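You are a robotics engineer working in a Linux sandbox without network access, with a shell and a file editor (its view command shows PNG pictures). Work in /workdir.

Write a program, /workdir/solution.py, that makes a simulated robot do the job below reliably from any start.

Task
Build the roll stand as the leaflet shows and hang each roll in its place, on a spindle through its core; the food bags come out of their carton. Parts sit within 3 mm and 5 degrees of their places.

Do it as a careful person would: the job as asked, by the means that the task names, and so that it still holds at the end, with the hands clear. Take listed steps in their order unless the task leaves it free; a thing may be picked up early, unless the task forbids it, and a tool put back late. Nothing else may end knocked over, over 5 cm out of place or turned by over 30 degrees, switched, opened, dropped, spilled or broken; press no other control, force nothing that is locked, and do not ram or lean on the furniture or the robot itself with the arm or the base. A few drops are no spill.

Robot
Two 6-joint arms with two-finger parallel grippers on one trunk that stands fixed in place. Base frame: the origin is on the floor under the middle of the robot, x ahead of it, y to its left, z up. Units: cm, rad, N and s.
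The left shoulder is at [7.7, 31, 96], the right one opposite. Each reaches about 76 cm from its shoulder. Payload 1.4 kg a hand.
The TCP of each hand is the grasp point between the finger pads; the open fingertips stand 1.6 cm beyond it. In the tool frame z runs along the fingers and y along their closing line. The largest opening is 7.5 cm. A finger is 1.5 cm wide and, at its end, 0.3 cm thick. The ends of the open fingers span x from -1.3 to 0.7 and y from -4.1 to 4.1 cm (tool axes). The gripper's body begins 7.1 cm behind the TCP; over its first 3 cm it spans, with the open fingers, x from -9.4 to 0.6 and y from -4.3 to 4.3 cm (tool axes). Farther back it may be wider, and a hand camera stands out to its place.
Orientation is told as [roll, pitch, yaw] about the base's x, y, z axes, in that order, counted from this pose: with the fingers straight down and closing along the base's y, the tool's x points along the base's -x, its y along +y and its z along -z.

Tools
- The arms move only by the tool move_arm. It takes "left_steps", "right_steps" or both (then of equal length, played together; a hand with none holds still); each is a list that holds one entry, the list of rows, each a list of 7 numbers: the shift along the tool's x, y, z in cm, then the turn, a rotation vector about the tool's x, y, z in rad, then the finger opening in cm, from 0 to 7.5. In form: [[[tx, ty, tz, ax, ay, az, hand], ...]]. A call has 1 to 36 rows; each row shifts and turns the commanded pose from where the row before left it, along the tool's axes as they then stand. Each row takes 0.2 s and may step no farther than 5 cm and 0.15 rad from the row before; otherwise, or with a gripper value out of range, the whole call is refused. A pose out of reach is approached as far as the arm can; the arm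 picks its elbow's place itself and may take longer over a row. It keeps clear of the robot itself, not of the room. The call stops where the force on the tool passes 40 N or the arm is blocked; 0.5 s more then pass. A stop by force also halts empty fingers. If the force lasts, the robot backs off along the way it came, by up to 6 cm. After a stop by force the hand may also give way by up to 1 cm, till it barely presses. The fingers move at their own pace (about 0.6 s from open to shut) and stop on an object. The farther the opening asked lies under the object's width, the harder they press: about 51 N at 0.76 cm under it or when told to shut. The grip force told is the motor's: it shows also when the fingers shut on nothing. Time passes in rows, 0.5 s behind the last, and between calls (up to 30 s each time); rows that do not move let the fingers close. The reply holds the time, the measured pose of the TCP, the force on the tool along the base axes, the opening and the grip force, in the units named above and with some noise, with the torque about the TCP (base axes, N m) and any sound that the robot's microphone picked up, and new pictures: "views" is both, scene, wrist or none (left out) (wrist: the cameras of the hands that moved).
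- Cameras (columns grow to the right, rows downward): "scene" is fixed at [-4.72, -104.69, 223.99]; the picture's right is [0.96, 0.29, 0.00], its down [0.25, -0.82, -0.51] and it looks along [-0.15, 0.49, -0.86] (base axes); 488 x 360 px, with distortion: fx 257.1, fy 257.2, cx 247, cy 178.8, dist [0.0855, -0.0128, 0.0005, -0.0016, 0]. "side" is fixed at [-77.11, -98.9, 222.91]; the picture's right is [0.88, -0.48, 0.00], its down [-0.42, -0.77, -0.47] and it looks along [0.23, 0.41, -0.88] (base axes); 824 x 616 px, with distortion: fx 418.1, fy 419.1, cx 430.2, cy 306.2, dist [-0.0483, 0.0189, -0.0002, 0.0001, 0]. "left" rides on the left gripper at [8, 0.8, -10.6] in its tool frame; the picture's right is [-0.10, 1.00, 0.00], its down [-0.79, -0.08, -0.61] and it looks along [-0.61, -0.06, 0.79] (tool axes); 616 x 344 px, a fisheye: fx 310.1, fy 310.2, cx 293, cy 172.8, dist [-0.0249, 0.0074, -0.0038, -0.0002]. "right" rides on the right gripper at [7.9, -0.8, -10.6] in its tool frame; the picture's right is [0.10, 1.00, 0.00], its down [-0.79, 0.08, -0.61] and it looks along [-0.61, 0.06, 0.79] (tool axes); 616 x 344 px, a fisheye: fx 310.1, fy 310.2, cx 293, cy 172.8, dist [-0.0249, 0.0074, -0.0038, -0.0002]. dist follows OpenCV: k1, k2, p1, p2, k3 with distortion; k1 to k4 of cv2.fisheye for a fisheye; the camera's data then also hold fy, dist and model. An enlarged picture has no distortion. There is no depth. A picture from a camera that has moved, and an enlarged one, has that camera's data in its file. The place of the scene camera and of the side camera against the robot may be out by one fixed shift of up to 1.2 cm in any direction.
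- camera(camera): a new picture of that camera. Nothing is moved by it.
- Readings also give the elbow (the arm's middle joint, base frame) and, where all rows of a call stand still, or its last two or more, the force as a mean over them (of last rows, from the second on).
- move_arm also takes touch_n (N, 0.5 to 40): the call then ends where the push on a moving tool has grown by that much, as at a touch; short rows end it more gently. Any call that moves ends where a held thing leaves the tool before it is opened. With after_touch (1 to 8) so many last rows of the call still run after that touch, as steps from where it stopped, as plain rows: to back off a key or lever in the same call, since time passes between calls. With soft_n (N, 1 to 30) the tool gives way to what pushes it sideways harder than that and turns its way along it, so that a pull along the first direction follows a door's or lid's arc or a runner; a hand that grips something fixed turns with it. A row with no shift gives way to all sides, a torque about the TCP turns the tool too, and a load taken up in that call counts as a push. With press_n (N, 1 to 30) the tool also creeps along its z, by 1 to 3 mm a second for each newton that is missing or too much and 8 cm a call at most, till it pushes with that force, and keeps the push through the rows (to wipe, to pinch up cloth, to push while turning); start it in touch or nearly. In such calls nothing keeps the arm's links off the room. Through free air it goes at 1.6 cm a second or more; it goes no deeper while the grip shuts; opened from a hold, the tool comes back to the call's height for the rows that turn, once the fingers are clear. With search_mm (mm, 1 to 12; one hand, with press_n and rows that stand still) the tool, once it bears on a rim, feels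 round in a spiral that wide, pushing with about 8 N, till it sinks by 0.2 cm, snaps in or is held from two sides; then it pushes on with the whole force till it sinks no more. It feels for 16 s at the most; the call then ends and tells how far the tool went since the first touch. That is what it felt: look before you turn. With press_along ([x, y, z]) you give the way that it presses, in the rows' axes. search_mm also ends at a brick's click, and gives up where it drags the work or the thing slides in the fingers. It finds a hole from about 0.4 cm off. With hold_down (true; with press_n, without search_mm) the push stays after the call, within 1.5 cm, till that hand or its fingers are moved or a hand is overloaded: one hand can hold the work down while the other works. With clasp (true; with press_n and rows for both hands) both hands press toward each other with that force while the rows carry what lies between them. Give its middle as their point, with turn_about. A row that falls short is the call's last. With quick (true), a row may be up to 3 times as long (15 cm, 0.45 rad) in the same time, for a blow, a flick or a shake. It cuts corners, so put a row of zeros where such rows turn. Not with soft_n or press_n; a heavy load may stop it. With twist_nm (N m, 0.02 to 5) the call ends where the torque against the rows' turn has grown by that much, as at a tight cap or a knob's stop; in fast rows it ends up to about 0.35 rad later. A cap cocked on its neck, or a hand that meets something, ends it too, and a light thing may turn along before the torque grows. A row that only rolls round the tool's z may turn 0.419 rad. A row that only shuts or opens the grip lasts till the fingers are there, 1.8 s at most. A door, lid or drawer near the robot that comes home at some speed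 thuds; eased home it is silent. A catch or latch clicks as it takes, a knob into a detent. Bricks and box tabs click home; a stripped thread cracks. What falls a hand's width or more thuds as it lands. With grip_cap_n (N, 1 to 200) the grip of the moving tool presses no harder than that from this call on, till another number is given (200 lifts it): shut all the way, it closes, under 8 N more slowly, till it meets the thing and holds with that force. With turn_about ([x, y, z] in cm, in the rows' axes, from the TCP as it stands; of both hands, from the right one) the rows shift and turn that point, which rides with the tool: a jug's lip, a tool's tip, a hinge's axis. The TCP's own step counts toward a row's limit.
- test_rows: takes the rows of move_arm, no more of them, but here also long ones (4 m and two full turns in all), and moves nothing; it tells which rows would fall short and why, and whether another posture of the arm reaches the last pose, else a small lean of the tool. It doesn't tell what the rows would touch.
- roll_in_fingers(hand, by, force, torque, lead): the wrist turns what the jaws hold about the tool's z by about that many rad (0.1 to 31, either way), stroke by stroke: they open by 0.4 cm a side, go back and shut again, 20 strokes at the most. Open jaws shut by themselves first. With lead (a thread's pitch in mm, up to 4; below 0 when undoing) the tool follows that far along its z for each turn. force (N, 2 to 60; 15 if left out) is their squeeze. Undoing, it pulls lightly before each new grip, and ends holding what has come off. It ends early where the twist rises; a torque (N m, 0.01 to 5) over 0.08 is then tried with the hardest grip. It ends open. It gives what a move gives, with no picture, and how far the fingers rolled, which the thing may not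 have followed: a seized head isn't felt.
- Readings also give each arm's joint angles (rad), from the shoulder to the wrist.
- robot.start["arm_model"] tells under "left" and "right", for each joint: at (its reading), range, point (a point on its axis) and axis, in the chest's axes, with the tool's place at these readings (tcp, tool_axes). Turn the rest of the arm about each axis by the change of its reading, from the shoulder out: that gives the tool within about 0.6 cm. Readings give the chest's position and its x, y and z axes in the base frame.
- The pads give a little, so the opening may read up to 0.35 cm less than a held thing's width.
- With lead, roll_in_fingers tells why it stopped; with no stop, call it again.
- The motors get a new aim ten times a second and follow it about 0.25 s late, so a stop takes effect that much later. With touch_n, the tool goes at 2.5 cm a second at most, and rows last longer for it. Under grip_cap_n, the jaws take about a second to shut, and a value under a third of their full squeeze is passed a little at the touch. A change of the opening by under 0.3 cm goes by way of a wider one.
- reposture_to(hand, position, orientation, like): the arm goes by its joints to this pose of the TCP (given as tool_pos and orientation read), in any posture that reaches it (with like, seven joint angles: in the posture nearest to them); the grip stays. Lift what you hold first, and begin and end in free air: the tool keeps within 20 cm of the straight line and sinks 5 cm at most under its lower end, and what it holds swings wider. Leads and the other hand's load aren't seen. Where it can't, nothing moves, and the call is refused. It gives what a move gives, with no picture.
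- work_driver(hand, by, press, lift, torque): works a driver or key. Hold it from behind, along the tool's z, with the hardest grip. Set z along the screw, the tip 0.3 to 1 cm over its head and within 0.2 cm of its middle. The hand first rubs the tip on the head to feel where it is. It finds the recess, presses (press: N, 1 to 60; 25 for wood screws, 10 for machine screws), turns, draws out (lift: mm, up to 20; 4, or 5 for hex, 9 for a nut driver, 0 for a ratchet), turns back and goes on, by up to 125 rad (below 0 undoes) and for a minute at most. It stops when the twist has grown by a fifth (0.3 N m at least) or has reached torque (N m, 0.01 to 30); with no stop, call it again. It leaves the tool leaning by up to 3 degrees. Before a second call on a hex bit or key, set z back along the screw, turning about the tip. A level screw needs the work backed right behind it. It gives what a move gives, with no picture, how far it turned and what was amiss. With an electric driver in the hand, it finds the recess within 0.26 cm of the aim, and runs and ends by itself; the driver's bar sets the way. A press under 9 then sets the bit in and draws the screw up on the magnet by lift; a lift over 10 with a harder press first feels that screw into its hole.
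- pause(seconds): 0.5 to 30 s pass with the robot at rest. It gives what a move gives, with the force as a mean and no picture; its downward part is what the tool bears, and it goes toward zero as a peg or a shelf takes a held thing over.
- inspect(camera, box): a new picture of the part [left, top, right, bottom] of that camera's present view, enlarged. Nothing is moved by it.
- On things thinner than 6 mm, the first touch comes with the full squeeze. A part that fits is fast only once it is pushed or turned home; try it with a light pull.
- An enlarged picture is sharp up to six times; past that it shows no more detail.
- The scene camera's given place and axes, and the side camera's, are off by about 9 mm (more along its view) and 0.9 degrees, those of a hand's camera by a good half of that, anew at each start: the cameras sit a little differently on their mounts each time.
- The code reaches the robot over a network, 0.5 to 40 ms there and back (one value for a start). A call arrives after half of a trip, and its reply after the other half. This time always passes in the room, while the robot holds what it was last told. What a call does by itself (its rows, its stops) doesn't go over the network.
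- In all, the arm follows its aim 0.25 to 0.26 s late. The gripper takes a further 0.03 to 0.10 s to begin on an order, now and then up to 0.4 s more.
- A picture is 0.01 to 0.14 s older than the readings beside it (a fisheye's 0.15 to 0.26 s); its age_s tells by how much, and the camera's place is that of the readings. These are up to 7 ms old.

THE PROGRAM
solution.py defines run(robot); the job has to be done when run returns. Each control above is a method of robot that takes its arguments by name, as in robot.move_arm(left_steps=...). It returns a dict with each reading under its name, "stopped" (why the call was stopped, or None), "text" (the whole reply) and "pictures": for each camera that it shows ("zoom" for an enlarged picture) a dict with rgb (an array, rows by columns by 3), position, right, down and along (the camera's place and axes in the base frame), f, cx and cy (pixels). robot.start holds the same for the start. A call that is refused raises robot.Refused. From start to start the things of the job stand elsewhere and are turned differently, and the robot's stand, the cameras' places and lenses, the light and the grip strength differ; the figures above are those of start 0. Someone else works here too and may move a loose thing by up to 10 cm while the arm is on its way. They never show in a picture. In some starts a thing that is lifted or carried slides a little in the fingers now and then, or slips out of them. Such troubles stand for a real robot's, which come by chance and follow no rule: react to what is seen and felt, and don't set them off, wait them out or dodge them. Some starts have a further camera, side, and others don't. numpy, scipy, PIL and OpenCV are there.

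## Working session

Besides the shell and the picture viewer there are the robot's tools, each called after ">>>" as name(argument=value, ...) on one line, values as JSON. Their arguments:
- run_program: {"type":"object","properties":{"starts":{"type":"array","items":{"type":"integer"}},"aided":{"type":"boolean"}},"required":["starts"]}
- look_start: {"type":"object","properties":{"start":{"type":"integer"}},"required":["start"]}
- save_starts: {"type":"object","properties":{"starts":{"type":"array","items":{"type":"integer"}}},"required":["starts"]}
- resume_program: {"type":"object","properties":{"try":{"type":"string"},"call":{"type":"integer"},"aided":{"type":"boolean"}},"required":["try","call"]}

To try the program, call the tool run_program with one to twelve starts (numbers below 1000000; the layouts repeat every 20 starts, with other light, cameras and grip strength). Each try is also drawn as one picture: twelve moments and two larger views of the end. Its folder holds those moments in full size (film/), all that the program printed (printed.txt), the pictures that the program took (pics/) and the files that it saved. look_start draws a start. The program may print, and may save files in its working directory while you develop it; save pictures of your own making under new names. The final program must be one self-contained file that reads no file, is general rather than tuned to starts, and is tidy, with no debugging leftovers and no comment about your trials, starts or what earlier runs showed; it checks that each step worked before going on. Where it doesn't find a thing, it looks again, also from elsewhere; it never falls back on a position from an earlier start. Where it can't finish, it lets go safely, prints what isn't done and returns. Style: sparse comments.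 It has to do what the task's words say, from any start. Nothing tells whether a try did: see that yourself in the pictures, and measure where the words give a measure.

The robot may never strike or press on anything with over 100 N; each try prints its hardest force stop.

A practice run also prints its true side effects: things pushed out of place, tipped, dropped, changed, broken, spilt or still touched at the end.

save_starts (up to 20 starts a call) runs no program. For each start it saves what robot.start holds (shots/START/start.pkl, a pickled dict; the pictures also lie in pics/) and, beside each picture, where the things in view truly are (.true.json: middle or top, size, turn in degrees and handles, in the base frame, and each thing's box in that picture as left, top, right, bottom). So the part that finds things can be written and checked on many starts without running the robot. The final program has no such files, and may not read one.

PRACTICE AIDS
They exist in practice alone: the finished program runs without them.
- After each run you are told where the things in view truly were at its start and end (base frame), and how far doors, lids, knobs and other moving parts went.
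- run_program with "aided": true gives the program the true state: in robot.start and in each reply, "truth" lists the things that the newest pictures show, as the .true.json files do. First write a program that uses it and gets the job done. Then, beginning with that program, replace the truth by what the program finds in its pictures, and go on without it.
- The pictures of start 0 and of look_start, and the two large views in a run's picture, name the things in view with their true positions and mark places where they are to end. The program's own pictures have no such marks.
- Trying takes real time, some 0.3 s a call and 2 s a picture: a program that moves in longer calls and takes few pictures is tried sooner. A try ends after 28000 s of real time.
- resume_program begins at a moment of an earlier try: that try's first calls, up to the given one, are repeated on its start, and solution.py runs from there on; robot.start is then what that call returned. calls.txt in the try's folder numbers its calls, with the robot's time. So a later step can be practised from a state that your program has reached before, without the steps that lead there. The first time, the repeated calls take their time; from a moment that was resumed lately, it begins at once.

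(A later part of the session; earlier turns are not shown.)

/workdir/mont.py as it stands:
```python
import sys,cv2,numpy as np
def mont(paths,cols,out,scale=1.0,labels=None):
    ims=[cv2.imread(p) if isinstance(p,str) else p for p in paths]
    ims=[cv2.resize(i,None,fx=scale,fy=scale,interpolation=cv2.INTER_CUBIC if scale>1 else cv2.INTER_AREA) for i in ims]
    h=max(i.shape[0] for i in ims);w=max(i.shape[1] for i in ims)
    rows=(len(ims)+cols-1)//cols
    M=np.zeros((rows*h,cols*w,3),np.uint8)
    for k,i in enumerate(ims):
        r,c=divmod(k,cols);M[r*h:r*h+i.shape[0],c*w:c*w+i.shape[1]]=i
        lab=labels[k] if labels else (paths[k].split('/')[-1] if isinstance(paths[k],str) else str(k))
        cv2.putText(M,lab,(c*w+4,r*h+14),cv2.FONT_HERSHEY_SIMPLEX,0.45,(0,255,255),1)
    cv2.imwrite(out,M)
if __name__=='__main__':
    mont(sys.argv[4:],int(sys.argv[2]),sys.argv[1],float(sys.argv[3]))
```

>>> run_program(starts=[27,15,66,70,73,78], aided=true)

```text
start 27: the program ran to its end; ended at 1202 s after 519 calls; force stops 0; side effects: none; picture: runs/026_start27/film.png
truly, at the start (base frame, cm): roll stand base middle [51.8, -13.6, 76.1], turned -89.0 degrees; slotted side panel middle [50.9, 28.9, 80.9], turned 1.0 degrees; notched tie rail middle [51.1, 21.3, 77.1], turned 1.0 degrees; slotted side panel middle [51.0, 25.1, 80.9], turned 1.0 degrees; notched tie rail middle [51.1, 17.5, 77.1], turned 1.0 degrees; roll spindle middle [51.2, 14.2, 76.5], turned 1.0 degrees; white food bag roll middle [44.9, -64.0, 75.6], turned -178.0 degrees; roll spindle middle [51.3, 10.9, 76.5], turned 1.0 degrees; blue cling film roll middle [52.3, -39.7, 76.5], turned 1.0 degrees; roll spindle middle [51.4, 7.6, 76.5], turned 1.0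 degrees; brown baking paper roll middle [52.2, -32.4, 76.9], turned 1.0 degrees; roll spindle middle [51.4, 4.3, 76.5], turned 1.0 degrees; silver foil roll middle [52.5, -47.0, 76.5], turned 1.0 degrees; green parts board middle [62.3, -13.4, 75.1], turned -89.0 degrees; opened carton middle [52.9, -54.3, 78.3], turned -89.0 degrees
truly, at the end (base frame, cm): roll stand base middle [51.8, -13.6, 76.1], turned -89.0 degrees; slotted side panel middle [51.5, -2.4, 82.4], turned 1.0 degrees; notched tie rail middle [39.5, -13.9, 80.9], turned -89.0 degrees; slotted side panel middle [52.0, -24.8, 82.4], turned 1.0 degrees; notched tie rail middle [63.9, -13.3, 86.3], turned -89.0 degrees; roll spindle middle [49.0, -13.8, 83.0], turned -89.0 degrees; white food bag roll middle [43.5, -13.9, 81.1], turned 91.0 degrees; roll spindle middle [54.6, -13.6, 84.2], turned -89.0 degrees; blue cling film roll middle [49.0, -13.5, 82.3], turned 91.0 degrees; roll spindle middle [60.1, -13.3, 85.4], turned -89.0 degrees; brown baking paper roll middle [54.5, -13.5, 83.5], turned 91.0 degrees; roll spindle middle [43.4, -13.9, 81.7], turned 91.0 degrees; silver foil roll middle [60.1, -13.4, 84.7], turned 91.0 degrees; opened carton middle [52.9, -54.3, 78.3], turned -89.0 degrees
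273 Setback: the spindle does not run into the brown roll.
289 Setback: the spindle does not run into the brown roll.
519 The stand is built and the rolls hang.
519 1201.9 1880

start 15: the program ran to its end; ended at 1178 s after 542 calls; force stops 0; side effects: none; picture: runs/026_start15/film.png
truly, at the start (base frame, cm): roll stand base middle [46.9, -5.8, 76.1], turned -176.0 degrees; slotted side panel middle [48.7, 35.9, 80.9], turned 3.0 degrees; notched tie rail middle [49.0, 28.3, 77.1], turned 3.0 degrees; slotted side panel middle [48.9, 32.1, 80.9], turned 3.0 degrees; notched tie rail middle [49.2, 24.6, 77.1], turned 3.0 degrees; roll spindle middle [49.4, 21.2, 76.5], turned 3.0 degrees; white food bag roll middle [46.9, -47.4, 77.0], turned 3.0 degrees; roll spindle middle [56.2, 45.5, 74.1], turned 165.0 degrees; blue cling film roll middle [51.8, -32.6, 76.5], turned 3.0 degrees; roll spindle middle [49.7, 14.6, 76.5], turned 3.0 degrees; brown baking paper roll middle [51.4, -25.3, 76.9], turned 3.0 degrees; roll spindle middle [49.8, 11.3, 76.5], turned 3.0 degrees; silver foil roll middle [52.1, -39.9, 76.5], turned 3.0 degrees; green parts board middle [61.1, -6.0, 75.1], turned -87.0 degrees; opened carton middle [52.7, -47.2, 78.3], turned -87.0 degrees
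truly, at the end (base frame, cm): roll stand base middle [46.9, -5.8, 76.1], turned -176.0 degrees; slotted side panel middle [58.0, -4.9, 82.4], turned -86.0 degrees; notched tie rail middle [47.7, -17.9, 86.3], turned -176.0 degrees; slotted side panel middle [35.7, -6.5, 82.4], turned -86.0 degrees; notched tie rail middle [46.1, 6.5, 80.9], turned 4.0 degrees; roll spindle middle [47.1, -8.4, 84.2], turned -176.0 degrees; white food bag roll middle [46.3, 2.6, 81.0], turned 4.0 degrees; roll spindle middle [46.3, 2.6, 81.7], turned 4.0 degrees; blue cling film roll middle [46.7, -2.9, 82.2], turned 4.0 degrees; roll spindle middle [47.4, -14.1, 85.4], turned -176.0 degrees; brown baking paper roll middle [47.1, -8.5, 83.5], turned 4.0 degrees; roll spindle middle [46.8, -2.9, 83.0], turned -176.0 degrees; silver foil roll middle [47.4, -14.1, 84.7], turned 4.0 degrees; opened carton middle [52.7, -47.2, 78.3], turned -87.0 degrees
479 Setback: the blue roll does not sit in its place.
542 The stand is built and the rolls hang.
542 1178.4 1887

start 66: the program ran to its end; ended at 1409 s after 561 calls; force stops 5, the hardest at 44 N; side effects: none; picture: runs/026_start66/film.png
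truly, at the start (base frame, cm): roll stand base middle [46.1, 8.3, 76.1], turned -90.0 degrees; slotted side panel middle [45.9, 50.8, 80.9], turned 0.0 degrees; notched tie rail middle [46.0, 43.2, 77.1], turned 0.0 degrees; slotted side panel middle [45.9, 47.0, 80.9], turned 0.0 degrees; notched tie rail middle [46.0, 39.4, 77.1], turned 0.0 degrees; roll spindle middle [46.0, 36.1, 76.5], turned 0.0 degrees; white food bag roll middle [35.4, -44.1, 75.5], turned -7.0 degrees; roll spindle middle [46.0, 32.8, 76.5], turned 0.0 degrees; blue cling film roll middle [46.2, -17.8, 76.5], turned 0.0 degrees; roll spindle middle [46.0, 29.5, 76.5], turned 0.0 degrees; brown baking paper roll middle [46.2, -10.5, 76.9], turned 0.0 degrees; roll spindle middle [46.0, 26.2, 76.5], turned 0.0 degrees; silver foil roll middle [46.2, -25.1, 76.5], turned 0.0 degrees; opened carton middle [46.5, -32.4, 78.3], turned -90.0 degrees; green parts board middle [56.6, 8.4, 75.1], turned -90.0 degrees
truly, at the end (base frame, cm): roll stand base middle [46.1, 8.3, 76.1], turned -90.0 degrees; slotted side panel middle [46.0, 19.5, 82.4], turned 0.0 degrees; notched tie rail middle [58.3, 8.4, 86.3], turned 90.0 degrees; slotted side panel middle [46.1, -2.9, 82.4], turned 0.0 degrees; notched tie rail middle [33.9, 8.4, 80.9], turned -90.0 degrees; roll spindle middle [43.2, 8.5, 83.0], turned -90.0 degrees; white food bag roll middle [37.7, 8.3, 81.0], turned 90.0 degrees; roll spindle middle [48.9, 8.4, 84.2], turned -90.0 degrees; blue cling film roll middle [43.2, 8.3, 82.3], turned 90.0 degrees; roll spindle middle [54.5, 8.4, 85.4], turned -90.0 degrees; brown baking paper roll middle [49.0, 8.3, 83.5], turned 90.0 degrees; roll spindle middle [37.7, 8.3, 81.7], turned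 -90.0 degrees; silver foil roll middle [54.4, 8.3, 84.8], turned 91.0 degrees; opened carton middle [46.5, -32.4, 78.3], turned -90.0 degrees
98 Setback: the left hand was stopped: stopped in row 4 (left hand): the force on the tool passed its limit at 44 N (the readings are from after the stop); the commanded pose is now the measured one.
116 Setback: the left hand was stopped: stopped in row 4 (left hand): the force on the tool passed its limit at 43 N (the readings are from after the stop); the commanded pose is now the measured one.
133 Setback: the left hand was stopped: stopped in row 4 (left hand): the force on the tool passed its limit at 43 N (the readings are from after the stop); the commanded pose is now the measured one.
145 Setback: no hand can bring the rail to its place.
161 Setback: the left hand was stopped: stopped in row 4 (left hand): the force on the tool passed its limit at 43 N (the readings are from after the stop); the commanded pose is now the measured one.
178 Setback: the left hand was stopped: stopped in row 4 (left hand): the force on the tool passed its limit at 44 N (the readings are from after the stop); the commanded pose is now the measured one.
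415 Setback: the spindle does not run into the blue roll.
561 The stand is built and the rolls hang.
561 1409.3 2059

start 70: the program ran to its end; ended at 1153 s after 516 calls; force stops 0; side effects: none; picture: runs/026_start70/film.png
truly, at the start (base frame, cm): roll stand base middle [41.2, -13.3, 76.1], turned -90.0 degrees; slotted side panel middle [41.3, 29.2, 80.9], turned 0.0 degrees; notched tie rail middle [41.3, 21.6, 77.1], turned 0.0 degrees; slotted side panel middle [41.3, 25.4, 80.9], turned 0.0 degrees; notched tie rail middle [41.3, 17.8, 77.1], turned 0.0 degrees; roll spindle middle [41.3, 14.5, 76.5], turned 0.0 degrees; white food bag roll middle [26.3, -52.8, 76.7], turned 88.0 degrees; roll spindle middle [41.3, 11.2, 76.5], turned 0.0 degrees; blue cling film roll middle [45.7, -39.8, 76.5], turned -170.0 degrees; roll spindle middle [41.3, 7.9, 76.5], turned 0.0 degrees; brown baking paper roll middle [41.2, -32.1, 76.9], turned 0.0 degrees; roll spindle middle [41.3, 4.6, 76.5], turned 0.0 degrees; silver foil roll middle [41.1, -46.7, 76.5], turned 0.0 degrees; opened carton middle [41.3, -54.0, 78.3], turned -90.0 degrees; green parts board middle [51.7, -13.3, 75.1], turned -90.0 degrees
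truly, at the end (base frame, cm): roll stand base middle [41.2, -13.3, 76.1], turned -90.0 degrees; slotted side panel middle [41.2, -2.1, 82.4], turned 0.0 degrees; notched tie rail middle [29.0, -13.2, 80.9], turned -90.0 degrees; slotted side panel middle [41.1, -24.5, 82.4], turned 0.0 degrees; notched tie rail middle [53.4, -13.3, 86.3], turned 90.0 degrees; roll spindle middle [38.3, -13.2, 83.0], turned -90.0 degrees; white food bag roll middle [32.9, -13.2, 81.1], turned -90.0 degrees; roll spindle middle [44.0, -13.4, 84.2], turned -90.0 degrees; blue cling film roll middle [38.3, -13.2, 82.3], turned -90.0 degrees; roll spindle middle [49.5, -13.2, 85.4], turned -90.0 degrees; brown baking paper roll middle [43.9, -13.3, 83.5], turned 90.0 degrees; roll spindle middle [32.7, -13.2, 81.7], turned -90.0 degrees; silver foil roll middle [49.5, -13.3, 84.7], turned 90.0 degrees; opened carton middle [41.3, -54.0, 78.3], turned -90.0 degrees
516 The stand is built and the rolls hang.
516 1153.3 1816

start 73: the program ran to its end; ended at 1585 s after 786 calls; force stops 0; side effects: none; picture: runs/026_start73/film.png
truly, at the start (base frame, cm): roll stand base middle [52.1, 2.4, 76.1], turned -88.0 degrees; slotted side panel middle [50.3, 44.9, 80.9], turned 2.0 degrees; notched tie rail middle [50.6, 37.3, 77.1], turned 2.0 degrees; slotted side panel middle [50.5, 41.1, 80.9], turned 2.0 degrees; notched tie rail middle [50.8, 33.5, 77.1], turned 2.0 degrees; roll spindle middle [50.9, 30.2, 76.5], turned 2.0 degrees; white food bag roll middle [46.2, -49.8, 75.5], turned 175.0 degrees; roll spindle middle [51.1, 26.9, 76.5], turned 2.0 degrees; blue cling film roll middle [53.2, -23.7, 76.5], turned 2.0 degrees; roll spindle middle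 [51.2, 23.6, 76.5], turned 2.0 degrees; brown baking paper roll middle [52.9, -16.4, 76.9], turned 2.0 degrees; roll spindle middle [51.3, 20.3, 76.5], turned 2.0 degrees; silver foil roll middle [53.5, -30.9, 76.5], turned 2.0 degrees; opened carton middle [54.0, -38.2, 78.3], turned -88.0 degrees
truly, at the end (base frame, cm): roll stand base middle [52.1, 2.4, 76.1], turned -88.0 degrees; slotted side panel middle [51.6, 13.6, 82.4], turned 2.0 degrees; notched tie rail middle [39.8, 1.9, 80.9], turned -88.0 degrees; slotted side panel middle [52.5, -8.8, 82.4], turned 2.0 degrees; notched tie rail middle [64.2, 2.9, 86.3], turned -88.0 degrees; roll spindle middle [49.2, 2.4, 83.0], turned -88.0 degrees; white food bag roll middle [43.7, 2.1, 81.1], turned -88.0 degrees; roll spindle middle [54.9, 2.6, 84.2], turned -88.0 degrees; blue cling film roll middle [49.1, 2.2, 82.3], turned 92.0 degrees; roll spindle middle [60.5, 2.9, 85.4], turned -88.0 degrees; brown baking paper roll middle [54.9, 2.5, 83.5], turned 92.0 degrees; roll spindle middle [43.7, 2.1, 81.7], turned -88.0 degrees; silver foil roll middle [60.5, 2.7, 84.8], turned 93.0 degrees; opened carton middle [54.0, -38.2, 78.3], turned -88.0 degrees
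254 Setback: the silver roll does not sit in its place.
323 Setback: the silver does not show over its place.
499 Setback: the brown roll does not sit in its place.
651 Setback: the blue roll does not sit in its place.
700 Setback: the white is not where it was.
786 The stand is built and the rolls hang.
786 1584.8 2436

start 78: the program ran to its end; ended at 1009 s after 456 calls; force stops 0; side effects: none; picture: runs/026_start78/film.png
truly, at the start (base frame, cm): roll stand base middle [51.2, 3.0, 76.1], turned -87.0 degrees; slotted side panel middle [48.8, 45.5, 80.9], turned 3.0 degrees; notched tie rail middle [49.2, 37.9, 77.1], turned 3.0 degrees; slotted side panel middle [49.0, 41.7, 80.9], turned 3.0 degrees; notched tie rail middle [49.4, 34.1, 77.1], turned 3.0 degrees; roll spindle middle [49.6, 30.8, 76.5], turned 3.0 degrees; white food bag roll middle [48.1, -37.9, 77.0], turned 3.0 degrees; roll spindle middle [49.8, 27.5, 76.5], turned 3.0 degrees; blue cling film roll middle [52.7, -23.0, 76.5], turned 3.0 degrees; roll spindle middle [50.0, 24.2, 76.5], turned 3.0 degrees; brown baking paper roll middle [52.3, -15.7, 76.9], turned 3.0 degrees; roll spindle middle [50.2, 20.9, 76.5], turned 3.0 degrees; silver foil roll middle [53.1, -30.3, 76.5], turned 3.0 degrees; opened carton middle [53.8, -37.6, 78.3], turned -87.0 degrees; green parts board middle [61.7, 3.6, 75.1], turned -87.0 degrees
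truly, at the end (base frame, cm): roll stand base middle [51.2, 3.0, 76.1], turned -87.0 degrees; slotted side panel middle [50.6, 14.2, 82.4], turned 3.0 degrees; notched tie rail middle [63.5, 3.7, 86.3], turned -87.0 degrees; slotted side panel middle [51.9, -8.1, 82.4], turned 3.0 degrees; notched tie rail middle [39.1, 2.4, 80.9], turned -87.0 degrees; roll spindle middle [48.4, 2.9, 83.0], turned -87.0 degrees; white food bag roll middle [42.7, 2.6, 81.0], turned 93.0 degrees; roll spindle middle [54.1, 3.2, 84.2], turned -87.0 degrees; blue cling film roll middle [48.4, 2.9, 82.3], turned 94.0 degrees; roll spindle middle [59.7, 3.4, 85.4], turned -87.0 degrees; brown baking paper roll middle [54.2, 3.2, 83.5], turned 94.0 degrees; roll spindle middle [42.8, 2.6, 81.7], turned -87.0 degrees; silver foil roll middle [59.6, 3.5, 84.7], turned 93.0 degrees; opened carton middle [53.8, -37.6, 78.3], turned -87.0 degrees
456 The stand is built and the rolls hang.
456 1008.6 1525
```

```bash
cd /workdir; python3 ends.py 'runs/026_start*'; python3 lg.py 026_start66 2 86 104 | cut -c1-220 | grep -v "\*left\|\*right"; python3 lg.py 026_start66 0 104 215 | cut -c1-150
```

```text
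026_start15  si -0.06/ 0.02 sp -0.06/-0.06 br  0.02/ 0.01 sp  0.02/ 0.07 bl -0.00/ 0.04 sp  0.10/ 0.08 wh -0.03/-0.04 sp -0.03/ 0.01 pan -0.15 -0.06 rail -0.02 0.03
026_start27  si  0.03/ 0.04 sp  0.13/ 0.12 br  0.04/ 0.08 sp -0.06/-0.02 bl  0.16/ 0.18 sp -0.14/-0.18 wh -0.13/ 0.06 sp -0.12/-0.06 pan -0.06 -0.04 rail 0.05 -0.04
026_start66  si -0.00/ 0.02 sp  0.10/ 0.06 br -0.00/-0.05 sp  0.10/ 0.07 bl  0.00/ 0.00 sp  0.20/ 0.13 wh  0.00/ 0.00 sp  0.00/ 0.01 pan -0.10 0.00 rail 0.10 0.10
026_start70  si  0.02/ 0.02 sp  0.12/ 0.12 br  0.01/ 0.11 sp -0.09/-0.06 bl  0.09/ 0.14 sp  0.09/ 0.06 wh  0.08/ 0.04 sp  0.08/ 0.04 pan -0.02 -0.08 rail 0.02 0.07
026_start73  si -0.02/-0.08 sp  0.18/ 0.13 br -0.01/ 0.03 sp  0.09/ 0.07 bl -0.09/-0.03 sp  0.11/ 0.09 wh  0.02/ 0.14 sp  0.02/-0.01 pan -0.07 -0.03 rail 0.04 -0.03
026_start78  si  0.06/-0.01 sp -0.05/-0.10 br  0.04/-0.02 sp  0.05/-0.04 bl  0.05/ 0.11 sp  0.05/ 0.04 wh  0.05/-0.01 sp  0.04/ 0.04 pan -0.01 0.11 rail 0.05 0.04
roll 24 true rms 0.057 mean 0.014 est rms 0.064 err rms 0.061 err mean -0.02 max 0.16
spindle 24 true rms 0.09 mean 0.038 est rms 0.077 err rms 0.037 err mean 0.013 max 0.2
== runs/026_start66/log.txt
86 MOVED slotted side panel 0,11.2,7.7 tilt 0 near 0,-11.2,7.7
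86 fit40 1.1s 461:0.95 769:0.95
86 *panel (0.03,-0.03,-0.05|0.1,-0.1,0.1) 198:0.92 107:0.90
86 *base (0,0.02,-0.01|0,0,0) 638:0.90 219:0.96
86 =SEEN panel (0,11.2,7.7) tilt 0 h 11.8 err (-0.1,0,-0.1|0.1)
86 =SEEN base (0,0,1.4) tilt 0 h 2.8 err (-0.1,0.1,0|-0.0)
86 STEP t=230
86 fill rear rail
86 TAKE left rail x-9.0 z2.1 l0.8 s0.0
86 jaws left 7.50 -> w 7.46
87 go left (38,42.5,82.6|-180,46,179) ->  off (0.22,-0.03,0.13|0.2,-0.2,0.2) F 3,0,1 w 7.46
88 settle left (38,42.5,81.6|-180,46,179) 0.50
89 seek left rail
90 fit41 0.4s 583:0.97
90 *rail (-0.07,0.05,0|0,0,0) 58:0.97 11:1.00
90 =SEEN rail (0.1,34.9,2.4) tilt 0 h 3.2 err (-0.1,0,0|0.3) -> True -> True
90 jaws left 1.50 -> w 1.52
91 settle left (37.9,42.6,80.8|-180,46,179) 0.25
92 slide left (37.9,42.6,77.7|-180,46,179) ->  off (-0.1,-0.1,0.38|-0.2,0.1,0.1) F -5,-3,7 w 1.51
93 settle left (37.9,42.6,77.6|-180,46,179) 0.20 5
98 reply stopped in row 4 (left hand): the force on the tool passed its limit at 44 N (the readings are from after the stop); the commanded pose is now the measured one ['stopped in row 4 (left hand):
98 !! settle the left hand was stopped: stopped in row 4 (left hand): the force on the tool passed its limit at 44 N (the readings are from after the stop); the commanded pose is now the measured one
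98 PRINT Setback: the left hand was stopped: stopped in row 4 (left hand): the force on the tool passed its limit at 44 N (the readings are from after the stop); the commanded pose is now the measured
98 RECOVER 1 t=266
99 rise left 1.50
99 slide left (37.8,42.6,82|-179,46,-180) ->  off (0.61,0.32,-1.19|1.8,0.6,-0.2) F 2,2,-4 w 1.52
101 rise right 1.50
101 seek left base
102 fit42 0.4s 546:0.97
102 *base (0.12,-0.16,-0.06|0,0,0.1) 90:1.00 67:0.99
102 =SEEN base (0,0,1.4) tilt 0 h 2.8 err (0.1,-0.1,0|0.2) -> False
102 watch left
104 fit43 0.7s 676:0.95
104 *base (-0.16,0.04,0.06|-0.4,0.1,-0.1) 487:0.93 133:0.99
104 =SEEN base (0,0,1.4) tilt 0 h 2.8 err (-0.1,-0.1,0|0.0) -> True -> True
104 STEP t=278
104 fill rear rail
104 TAKE left rail x-9.0 z2.1 l0.8 s0.0
104 jaws left 7.50
== runs/026_start66/log.txt
104 STEP t=278
104 TAKE left rail x-9.0 z2.1 l0.8 s0.0
116 reply stopped in row 4 (left hand): the force on the tool passed its limit at 43 N (the readings are from after the stop); the commanded pose is n
116 PRINT Setback: the left hand was stopped: stopped in row 4 (left hand): the force on the tool passed its limit at 43 N (the readings are from afte
116 RECOVER 2 t=317
122 STEP t=328
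122 TAKE left rail x-9.0 z2.1 l0.8 s0.0
133 reply stopped in row 4 (left hand): the force on the tool passed its limit at 43 N (the readings are from after the stop); the commanded pose is n
133 PRINT Setback: the left hand was stopped: stopped in row 4 (left hand): the force on the tool passed its limit at 43 N (the readings are from afte
133 RECOVER 3 t=363
145 RELOCATE base (0.08,-0.12,-0.06|-0.3,-0.1,0) -> True -> True
145 STEP t=395
145 forget rail
145 PRINT Setback: no hand can bring the rail to its place.
145 RECOVER 4 t=395
148 RELOCATE base (0.04,-0.06,-0.04|-0.1,0,0) -> True -> True
151 FOUND rail (0,31.1,0.8|0,0,0)
151 STEP t=436
151 TAKE left rail x-9.0 z2.1 l0.8 s0.0
161 reply stopped in row 4 (left hand): the force on the tool passed its limit at 43 N (the readings are from after the stop); the commanded pose is n
161 PRINT Setback: the left hand was stopped: stopped in row 4 (left hand): the force on the tool passed its limit at 43 N (the readings are from afte
161 RECOVER 5 t=475
167 STEP t=485
167 TAKE left rail x-9.0 z2.1 l0.8 s0.0
178 reply stopped in row 4 (left hand): the force on the tool passed its limit at 44 N (the readings are from after the stop); the commanded pose is n
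178 PRINT Setback: the left hand was stopped: stopped in row 4 (left hand): the force on the tool passed its limit at 44 N (the readings are from afte
178 RECOVER 6 t=527
184 STEP t=538
184 TAKE left rail x-9.0 z2.1 l0.9 s0.0
201 TAKE right rail x7.5 z2.1 l0.2 s0.0
214 TAKE left rail x0.3 z1.6 l-0.0 s1.6
```

```bash
cd /workdir && python3 lg.py 026_start27 2 255 305 | cut -c1-220 | grep -v "\*left\|\*right\|base"; python3 lg.py 026_start66 2 404 417 | cut -c1-220 | grep -v "\*left\|\*right\|base"
```

```text
== runs/026_start27/log.txt
255 go left (39.8,10.7,81.4|180,34,179) ->  off (-0.07,0.05,-0.09|0.2,0.2,0.2) F 4,-2,-2 w 7.49
256 settle left (39.8,10.7,80.4|180,34,179) 0.50
257 seek left spindle
258 fit58 0.6s 532:0.90
258 *spindle (0.02,-0.02,-0.04|0,0,-0.1) 59:1.00 18:1.00
258 =SEEN spindle (0,24.5,1.8) tilt 15 h 1.5 err (0,0,0|0.1)
258 =SEEN brown (-0.7,-18.7,4.2) tilt 2 h 4.9 err (-0.4,-0.3,0.4|-0.5) -> True -> True
258 jaws left 2.70 -> w 2.68
259 settle left (39.8,10.7,79.6|180,34,179) 0.25
260 slide left (39.8,10.7,77|180,34,179) ->  off (0.02,-0.09,0.01|0.1,0,-0.1) F 0,1,3 w 2.68
261 settle left (39.8,10.7,76.9|180,34,179) 0.20 5
261 jaws left 0 -> w 1.06
262 lift left
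262 slide left (39.9,10.6,80|-180,34,179) ->  off (-0.09,0.12,-0.19|0.5,0.5,-0.1) F 0,0,-1 w 1.06
263 thread brown spindle
263 line_up brown (-12.3,0,0.6|-180,34,-180) 26.04
263 go left (41.1,19.1,96.5|151,31,84) ->  off (0.04,0.02,0|-0.3,-0.4,0) F -2,-2,-1 w 1.06
264 go right (48.4,-23.7,96.2|-153,20,-71) ->  off (-0.2,-0.18,-0.06|-0.4,0.4,-0.4) F 1,0,-2 w 4.27
265 show left (42.8,9.1,96.2|151,31,83)
265 go left (54.7,-3.6,102.3|151,31,83) ->  off (-0.25,0.24,-0.12|0.3,0.2,-0.1) F -9,7,-4 w 1.06
267 fit59 1.0s 706:0.88 612:0.92
267 *spindle (0.05,0.16,0|0,0,0.6) 90:0.97 17:0.70
267 *brown (0.26,0.02,-0.16|0,-0.2,0.2) 132:0.92 105:0.91
267 =SEEN brown (-3.6,-6.4,20.9) tilt 24 h 5.8 err (-0.1,-0.2,0.1|0.4)
267 =SEEN spindle (5.3,-1.1,27) tilt 10 h 1.6 err (0,-0.2,0.1|-0.1)
267 go left (41.4,17.3,96|151,31,83) ->  off (0.51,-0.16,0.42|-0.1,0,0) F 6,0,2 w 1.06
268 settle left (41.4,17.3,96|151,31,83) 0.25 22
271 fit60 1.3s 680:0.91 543:0.89
271 *brown (-0.04,0,0.03|0,0,0) 86:0.86 68:0.82
271 =SEEN brown (-3.6,-6.4,20.9) tilt 24 h 5.8 err (-0.1,-0.1,0.2|0.5)
271 =SEEN spindle (-8.2,19.1,20.4) tilt 10 h 2.2 err (-0.2,0,0.6|-0.3)
271 run_in brown spindle (0,0,0|0,0,180) 0.00
271 slide left (42.9,8.5,95.8|151,31,83) ->  off (-0.21,2.32,-0.95|4.1,1.3,3.5) F 0,6,0 w 1.06
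272 slide left (44.2,16.1,92.5|149,35,78) ->  off (0.03,0.09,0.04|0.2,-0.1,0.2) F -1,-1,0 w 1.06
273 !! run_in the spindle does not run into the brown roll
273 PRINT Setback: the spindle does not run into the brown roll.
273 RECOVER 1 t=663
274 rise left 1.50
275 rise right 1.50
275 seek right spindle
276 fit61 1.2s 544:0.82 655:0.91
276 *spindle (-0.27,0,-0.12|0,0.7,0.1) 19:0.91 19:0.91
276 =SEEN spindle (-6,17.7,18) tilt 11 h 2.7 err (-0.2,0.4,0.4|-0.2)
276 =SEEN brown (-3.3,-6.6,20.6) tilt 26 h 8.4 err (-0.2,0,0.5|3.3) -> False
276 watch right
278 fit62 1.1s 417:0.68 636:0.93
278 *spindle (0.2,0.05,-0.25|0,0.7,0.3) 56:0.69 23:0.89
278 =SEEN spindle (-6,17.8,17.9) tilt 11 h 2.7 err (0,0.1,0.3|0.4)
278 WRONG brown (-13.5,10,26.9) tilt 13 h 8.4 err (-0.4,-0.2,0.9|-1.9) -> True -> True
278 seek left brown
279 fit63 1.1s 633:0.93 417:0.75
279 *brown (0.16,-0.01,0.33|0,2.6,0) 69:0.68 58:0.71
279 WRONG brown (-13.5,10,26.9) tilt 13 h 8.4 err (-0.4,-0.2,1.3|-1.7)
279 =SEEN spindle (-6,17.8,17.9) tilt 11 h 2.7 err (0,0.1,0.3|0.6) -> True -> True
280 fit64 0.8s 636:0.93
280 =SEEN spindle (-6,17.8,17.9) tilt 11 h 2.7 err (0.1,0.2,0.2|0.8)
280 WRONG brown (-13.5,10,26.9) tilt 13 h 8.4 err (-0.4,-0.2,1.2|-1.7) -> True -> True
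280 STEP t=679
280 load brown roll
280 thread brown spindle
280 line_up brown (-12.2,0,0.5|179,36,178) 26.04
280 go left (49.4,17.5,90|162,35,64) ->  off (-0.03,0.06,-0.02|0.2,-0.1,0.5) F -4,0,-2 w 1.06
281 go right (39.1,-25.1,89.4|173,25,-107) ->  off (0.59,-0.15,-0.05|-0.9,-1.1,-0.3) F -4,1,-2 w 4.28
282 show left (47.8,7.6,89.7|160,35,63)
282 go left (35.3,-4.3,87.5|160,35,63) ->  off (0.11,0.02,0.04|0.1,0.3,-0.4) F 0,2,1 w 1.06
284 fit65 1.5s 473:0.76 569:0.89
284 *spindle (0.03,-0.16,0|0,0,-0.7) 117:0.97 32:0.95
284 *brown (-0.16,-0.07,0.01|0,1.9,-0.4) 116:0.67 104:0.69
284 WRONG brown (-11,-8,13.5) tilt 11 h 8.1 err (0.1,0,1.3|-0.8)
284 =SEEN spindle (-19.2,-2.4,12.2) tilt 1 h 1.3 err (0,-0.1,0.2|0.2)
284 go left (49.9,15.3,88.2|160,37,63) ->  off (0.25,-0.2,0.1|0.2,-0.5,0) F 6,0,-1 w 1.06
285 settle left (49.9,15.3,88.2|160,37,63) 0.25 22
287 fit66 1.7s 527:0.88 470:0.87
287 *brown (0,0.02,0.11|0,-0.8,0.1) 77:0.70 68:0.71
287 WRONG brown (-11,-8,13.5) tilt 11 h 8.1 err (0.1,-0.1,1.4|-0.8)
287 =SEEN spindle (-5,17.2,13.5) tilt 2 h 2.2 err (-0.1,0.1,0.1|0.3)
287 run_in brown spindle (0,0,0|20,0,180) 0.00
287 slide left (47.7,6.6,88.9|160,36,64) ->  off (0.58,2.72,-0.87|4.3,0.4,3) F -8,10,0 w 1.06
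288 slide left (51.3,12.9,84|157,42,60) ->  off (-0.12,0.17,-0.32|0.1,0.3,0.2) F 5,0,0 w 1.06
289 !! run_in the spindle does not run into the brown roll
289 PRINT Setback: the spindle does not run into the brown roll.
289 RECOVER 2 t=711
290 rise left 1.50
290 slide left (51.1,13.1,85.5|157,42,60) ->  off (0.03,0.21,-0.47|0.1,0.2,0.2) F -1,0,-1 w 1.06
292 rise right 1.50
292 seek right spindle
293 fit67 1.3s 484:0.86 454:0.91
293 *spindle (-0.21,-0.02,-0.12|0,0.6,-0.1) 21:0.91 21:0.91
293 =SEEN spindle (-4,15.3,11.4) tilt 8 h 4.6 err (0,0.3,0|-0.0)
293 WRONG brown (-10.8,-8.7,13.1) tilt 13 h 8.6 err (0.1,-0.1,1.7|-1.4) -> False
293 watch right
295 fit68 1.1s 601:0.82 426:0.90
295 *spindle (0.23,0.18,-0.22|0,0.8,0.7) 63:0.89 24:0.65
295 =SEEN spindle (-4,15.3,11.4) tilt 8 h 4.7 err (0.2,0,-0.1|0.8)
295 WRONG brown (-8.7,10.5,18) tilt 19 h 9.2 err (-0.1,-0.4,1.5|-2.7)
295 RELOCATE spindle (0.08,0.33,-0.42|0.5,1.8,1.5) -> True -> True
295 put_back left
295 put_down left
295 go left (39.7,7.6,80.5|-153,35,-166)
295 rise left 4.00
295 slide left (51.1,13.2,87|158,42,61) ->  off (-0.04,0.09,-0.14|0,0.2,0.1) F 1,-1,-1 w 1.06
296 rise left 4.00 ->  off (-0.1,-0.21,0.26|0.3,0.4,-0.6) F -1,3,3 w 1.06
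298 fit69 0.6s 702:0.87
298 *spindle (-0.02,0,-0.06|0,-0.1,0) 21:1.00 21:1.00
298 slide left (39.8,7.6,78.5|-153,35,-166) ->  off (-0.07,0.02,-0.12|0,0.1,0.1) F 0,-1,1 w 1.06
299 settle left (39.8,7.6,78|-153,35,-166) 0.25
300 slide left (39.8,7.6,76.9|-153,35,-166) ->  off (0.02,0.03,0.01|0.1,0,0.3) F -2,1,4 w 1.06
301 RELEASE spindle (0.02,21.29,1.7|-22.9,0,0.3) F -2,1,4
301 let_go left board
302 jaws left 2.20 -> w 2.17
303 slide left (39.8,8.9,80.2|-153,35,-166) ->  off (0.15,-0.08,0.18|-0.4,-0.5,-0.2) F 0,-1,-4 w 2.17
304 seek left brown
305 fit70 2.5s 720:0.88 544:0.79
305 *brown (-0.02,-0.25,-0.79|0,5.4,-1.5) 98:0.62 56:0.68
305 WRONG brown (-8.6,10.7,18) tilt 19 h 9.0 err (0,-0.5,0.8|-2.6)
305 RELOCATE brown (0.05,0.29,-0.76|0,4,1.8) -> False
305 watch left
== runs/026_start66/log.txt
404 thread blue spindle
404 line_up blue (-12.4,0,0.5|180,34,180) 26.04
404 go left (38.9,18.5,89.6|-176,34,101) ->  off (-0.34,-0.05,0.2|0.3,0.5,0.4) F 4,0,0 w 1.07
405 go right (45,-24.4,89.2|-121,12,-62) ->  off (-0.19,-0.16,-0.21|0.1,1,-0.5) F 0,0,-3 w 3.6
406 show left (40.4,8.5,89.5|-175,34,101)
406 go left (49.8,0.4,95|-175,34,101) ->  off (0,0.25,0.21|-0.2,-0.1,0) F 10,-5,3 w 1.07
408 fit92 1.1s 456:0.79 334:0.87
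408 *spindle (0,-0.05,-0.99|0,4.7,0) 100:0.99 29:0.98
408 *blue (0.04,0.04,-0.16|0,-0.4,0.8) 117:0.87 101:0.85
408 =SEEN blue (-1.3,-28.6,14.1) tilt 56 h 5.1 err (-0.1,-0.3,0|-0.1)
408 =SEEN spindle (4.9,-18.6,18.5) tilt 21 h 3.8 err (0,-0.3,0|-0.3)
408 go left (38.8,16.6,89.2|-174,39,102) ->  off (0.36,0,0.15|0.2,0,0.2) F 1,0,1 w 1.07
409 settle left (38.8,16.6,89.2|-174,39,102) 0.25 22
411 fit93 1.5s 595:0.83 247:0.82
411 *blue (-0.07,-0.02,0.05|0,0.1,-0.1) 86:0.79 73:0.75
411 =SEEN blue (-1.3,-28.6,14.1) tilt 56 h 5.1 err (-0.1,-0.4,0.1|-0.2)
411 =SEEN spindle (-5.7,-3.1,13.3) tilt 20 h 2.8 err (0,-0.2,0.7|0.0)
411 run_in blue spindle (0,0,0|-60,0,180) 0.00
411 slide left (40.2,7.7,89.1|-174,39,102) ->  off (-0.48,0.56,-0.64|1.3,1.4,0.2) F -2,0,-1 w 1.07
412 slide left (41.5,-0.5,89.1|-174,39,102) ->  off (-0.68,0.48,-0.85|1.5,1.9,-0.5) F -5,3,-2 w 1.07
413 slide left (42.7,-8.7,89.1|-174,39,102) ->  off (-0.76,0.66,-1.21|2,2.6,-0.4) F -4,3,-3 w 1.07
414 slide left (39.6,17.1,89.3|-176,40,101) ->  off (0.01,-0.13,-0.04|0.1,0,0.1) F 2,0,0 w 1.07
415 !! run_in the spindle does not run into the blue roll
415 PRINT Setback: the spindle does not run into the blue roll.
415 RECOVER 1 t=1108
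416 rise left 1.50
417 rise right 1.50
417 seek right spindle
```

```bash
cd /workdir && python3 mont.py v/m.png 3 0.7 runs/026_start27/fit060.jpg runs/026_start66/fit093.jpg runs/026_start27/fit066.jpg; grep -A5 " fit60 " runs/026_start27/log.txt | cut -c1-150;  grep -A6 " fit93 " runs/026_start66/log.txt | cut -c1-150
```

```text
c271  fit60 1.3s 680:0.91 543:0.89
c271     *left (0.07,0.03,-0.11|-0.1,0,-0.1) sd (0.04,0.06,0.05|0.1,0.1,0.1) 
c271     *right (-0.06,-0.02,0.05|0,0,0.1) sd (0.04,0.04,0.02|0.1,0.1,0.1) 
c271     ~spindle (-0.01,0.01,0.04|0,0.3,0.1) sd (0.16,0.09,0.09|0,0.4,0.4) 18:0.79 17:0.77
c271     ~base (0.02,0.09,-0.02|0,0,0) sd (0.03,0.04,0.02|0.1,0.1,0.1) 865:0.87 252:0.82
c271     ~carton (-0.01,0,0|0,0,0) sd (0.1,0.11,0.05|0.2,0.2,0.4) 5:0.85 2:0.83
c411  fit93 1.5s 595:0.83 247:0.82
c411     *left (-0.06,0,-0.02|0.1,0.1,-0.1) sd (0.05,0.05,0.04|0.1,0.1,0.1) 
c411     *right (-0.01,-0.02,-0.04|0,0,0) sd (0.04,0.05,0.04|0.1,0.1,0.1) 
c411     ~spindle (0,0,0.03|0,0.2,0) sd (0.16,0.1,0.09|0,0.4,0.4) 13:0.88 13:0.88
c411     ~base (-0.05,0.05,0.01|-0.1,0,0.1) sd (0.04,0.05,0.03|0.1,0.1,0.1) 623:0.79 250:0.79
c411     ~carton (-0.05,-0.04,0|0,0,-0.1) sd (0.05,0.05,0.04|0.2,0.1,0.2) 42:1.00 12:1.00
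c411     *blue (-0.07,-0.02,0.05|0,0.1,-0.1) sd (0.04,0.03,0.04|0,0.2,0.2) 86:0.79 73:0.75
```

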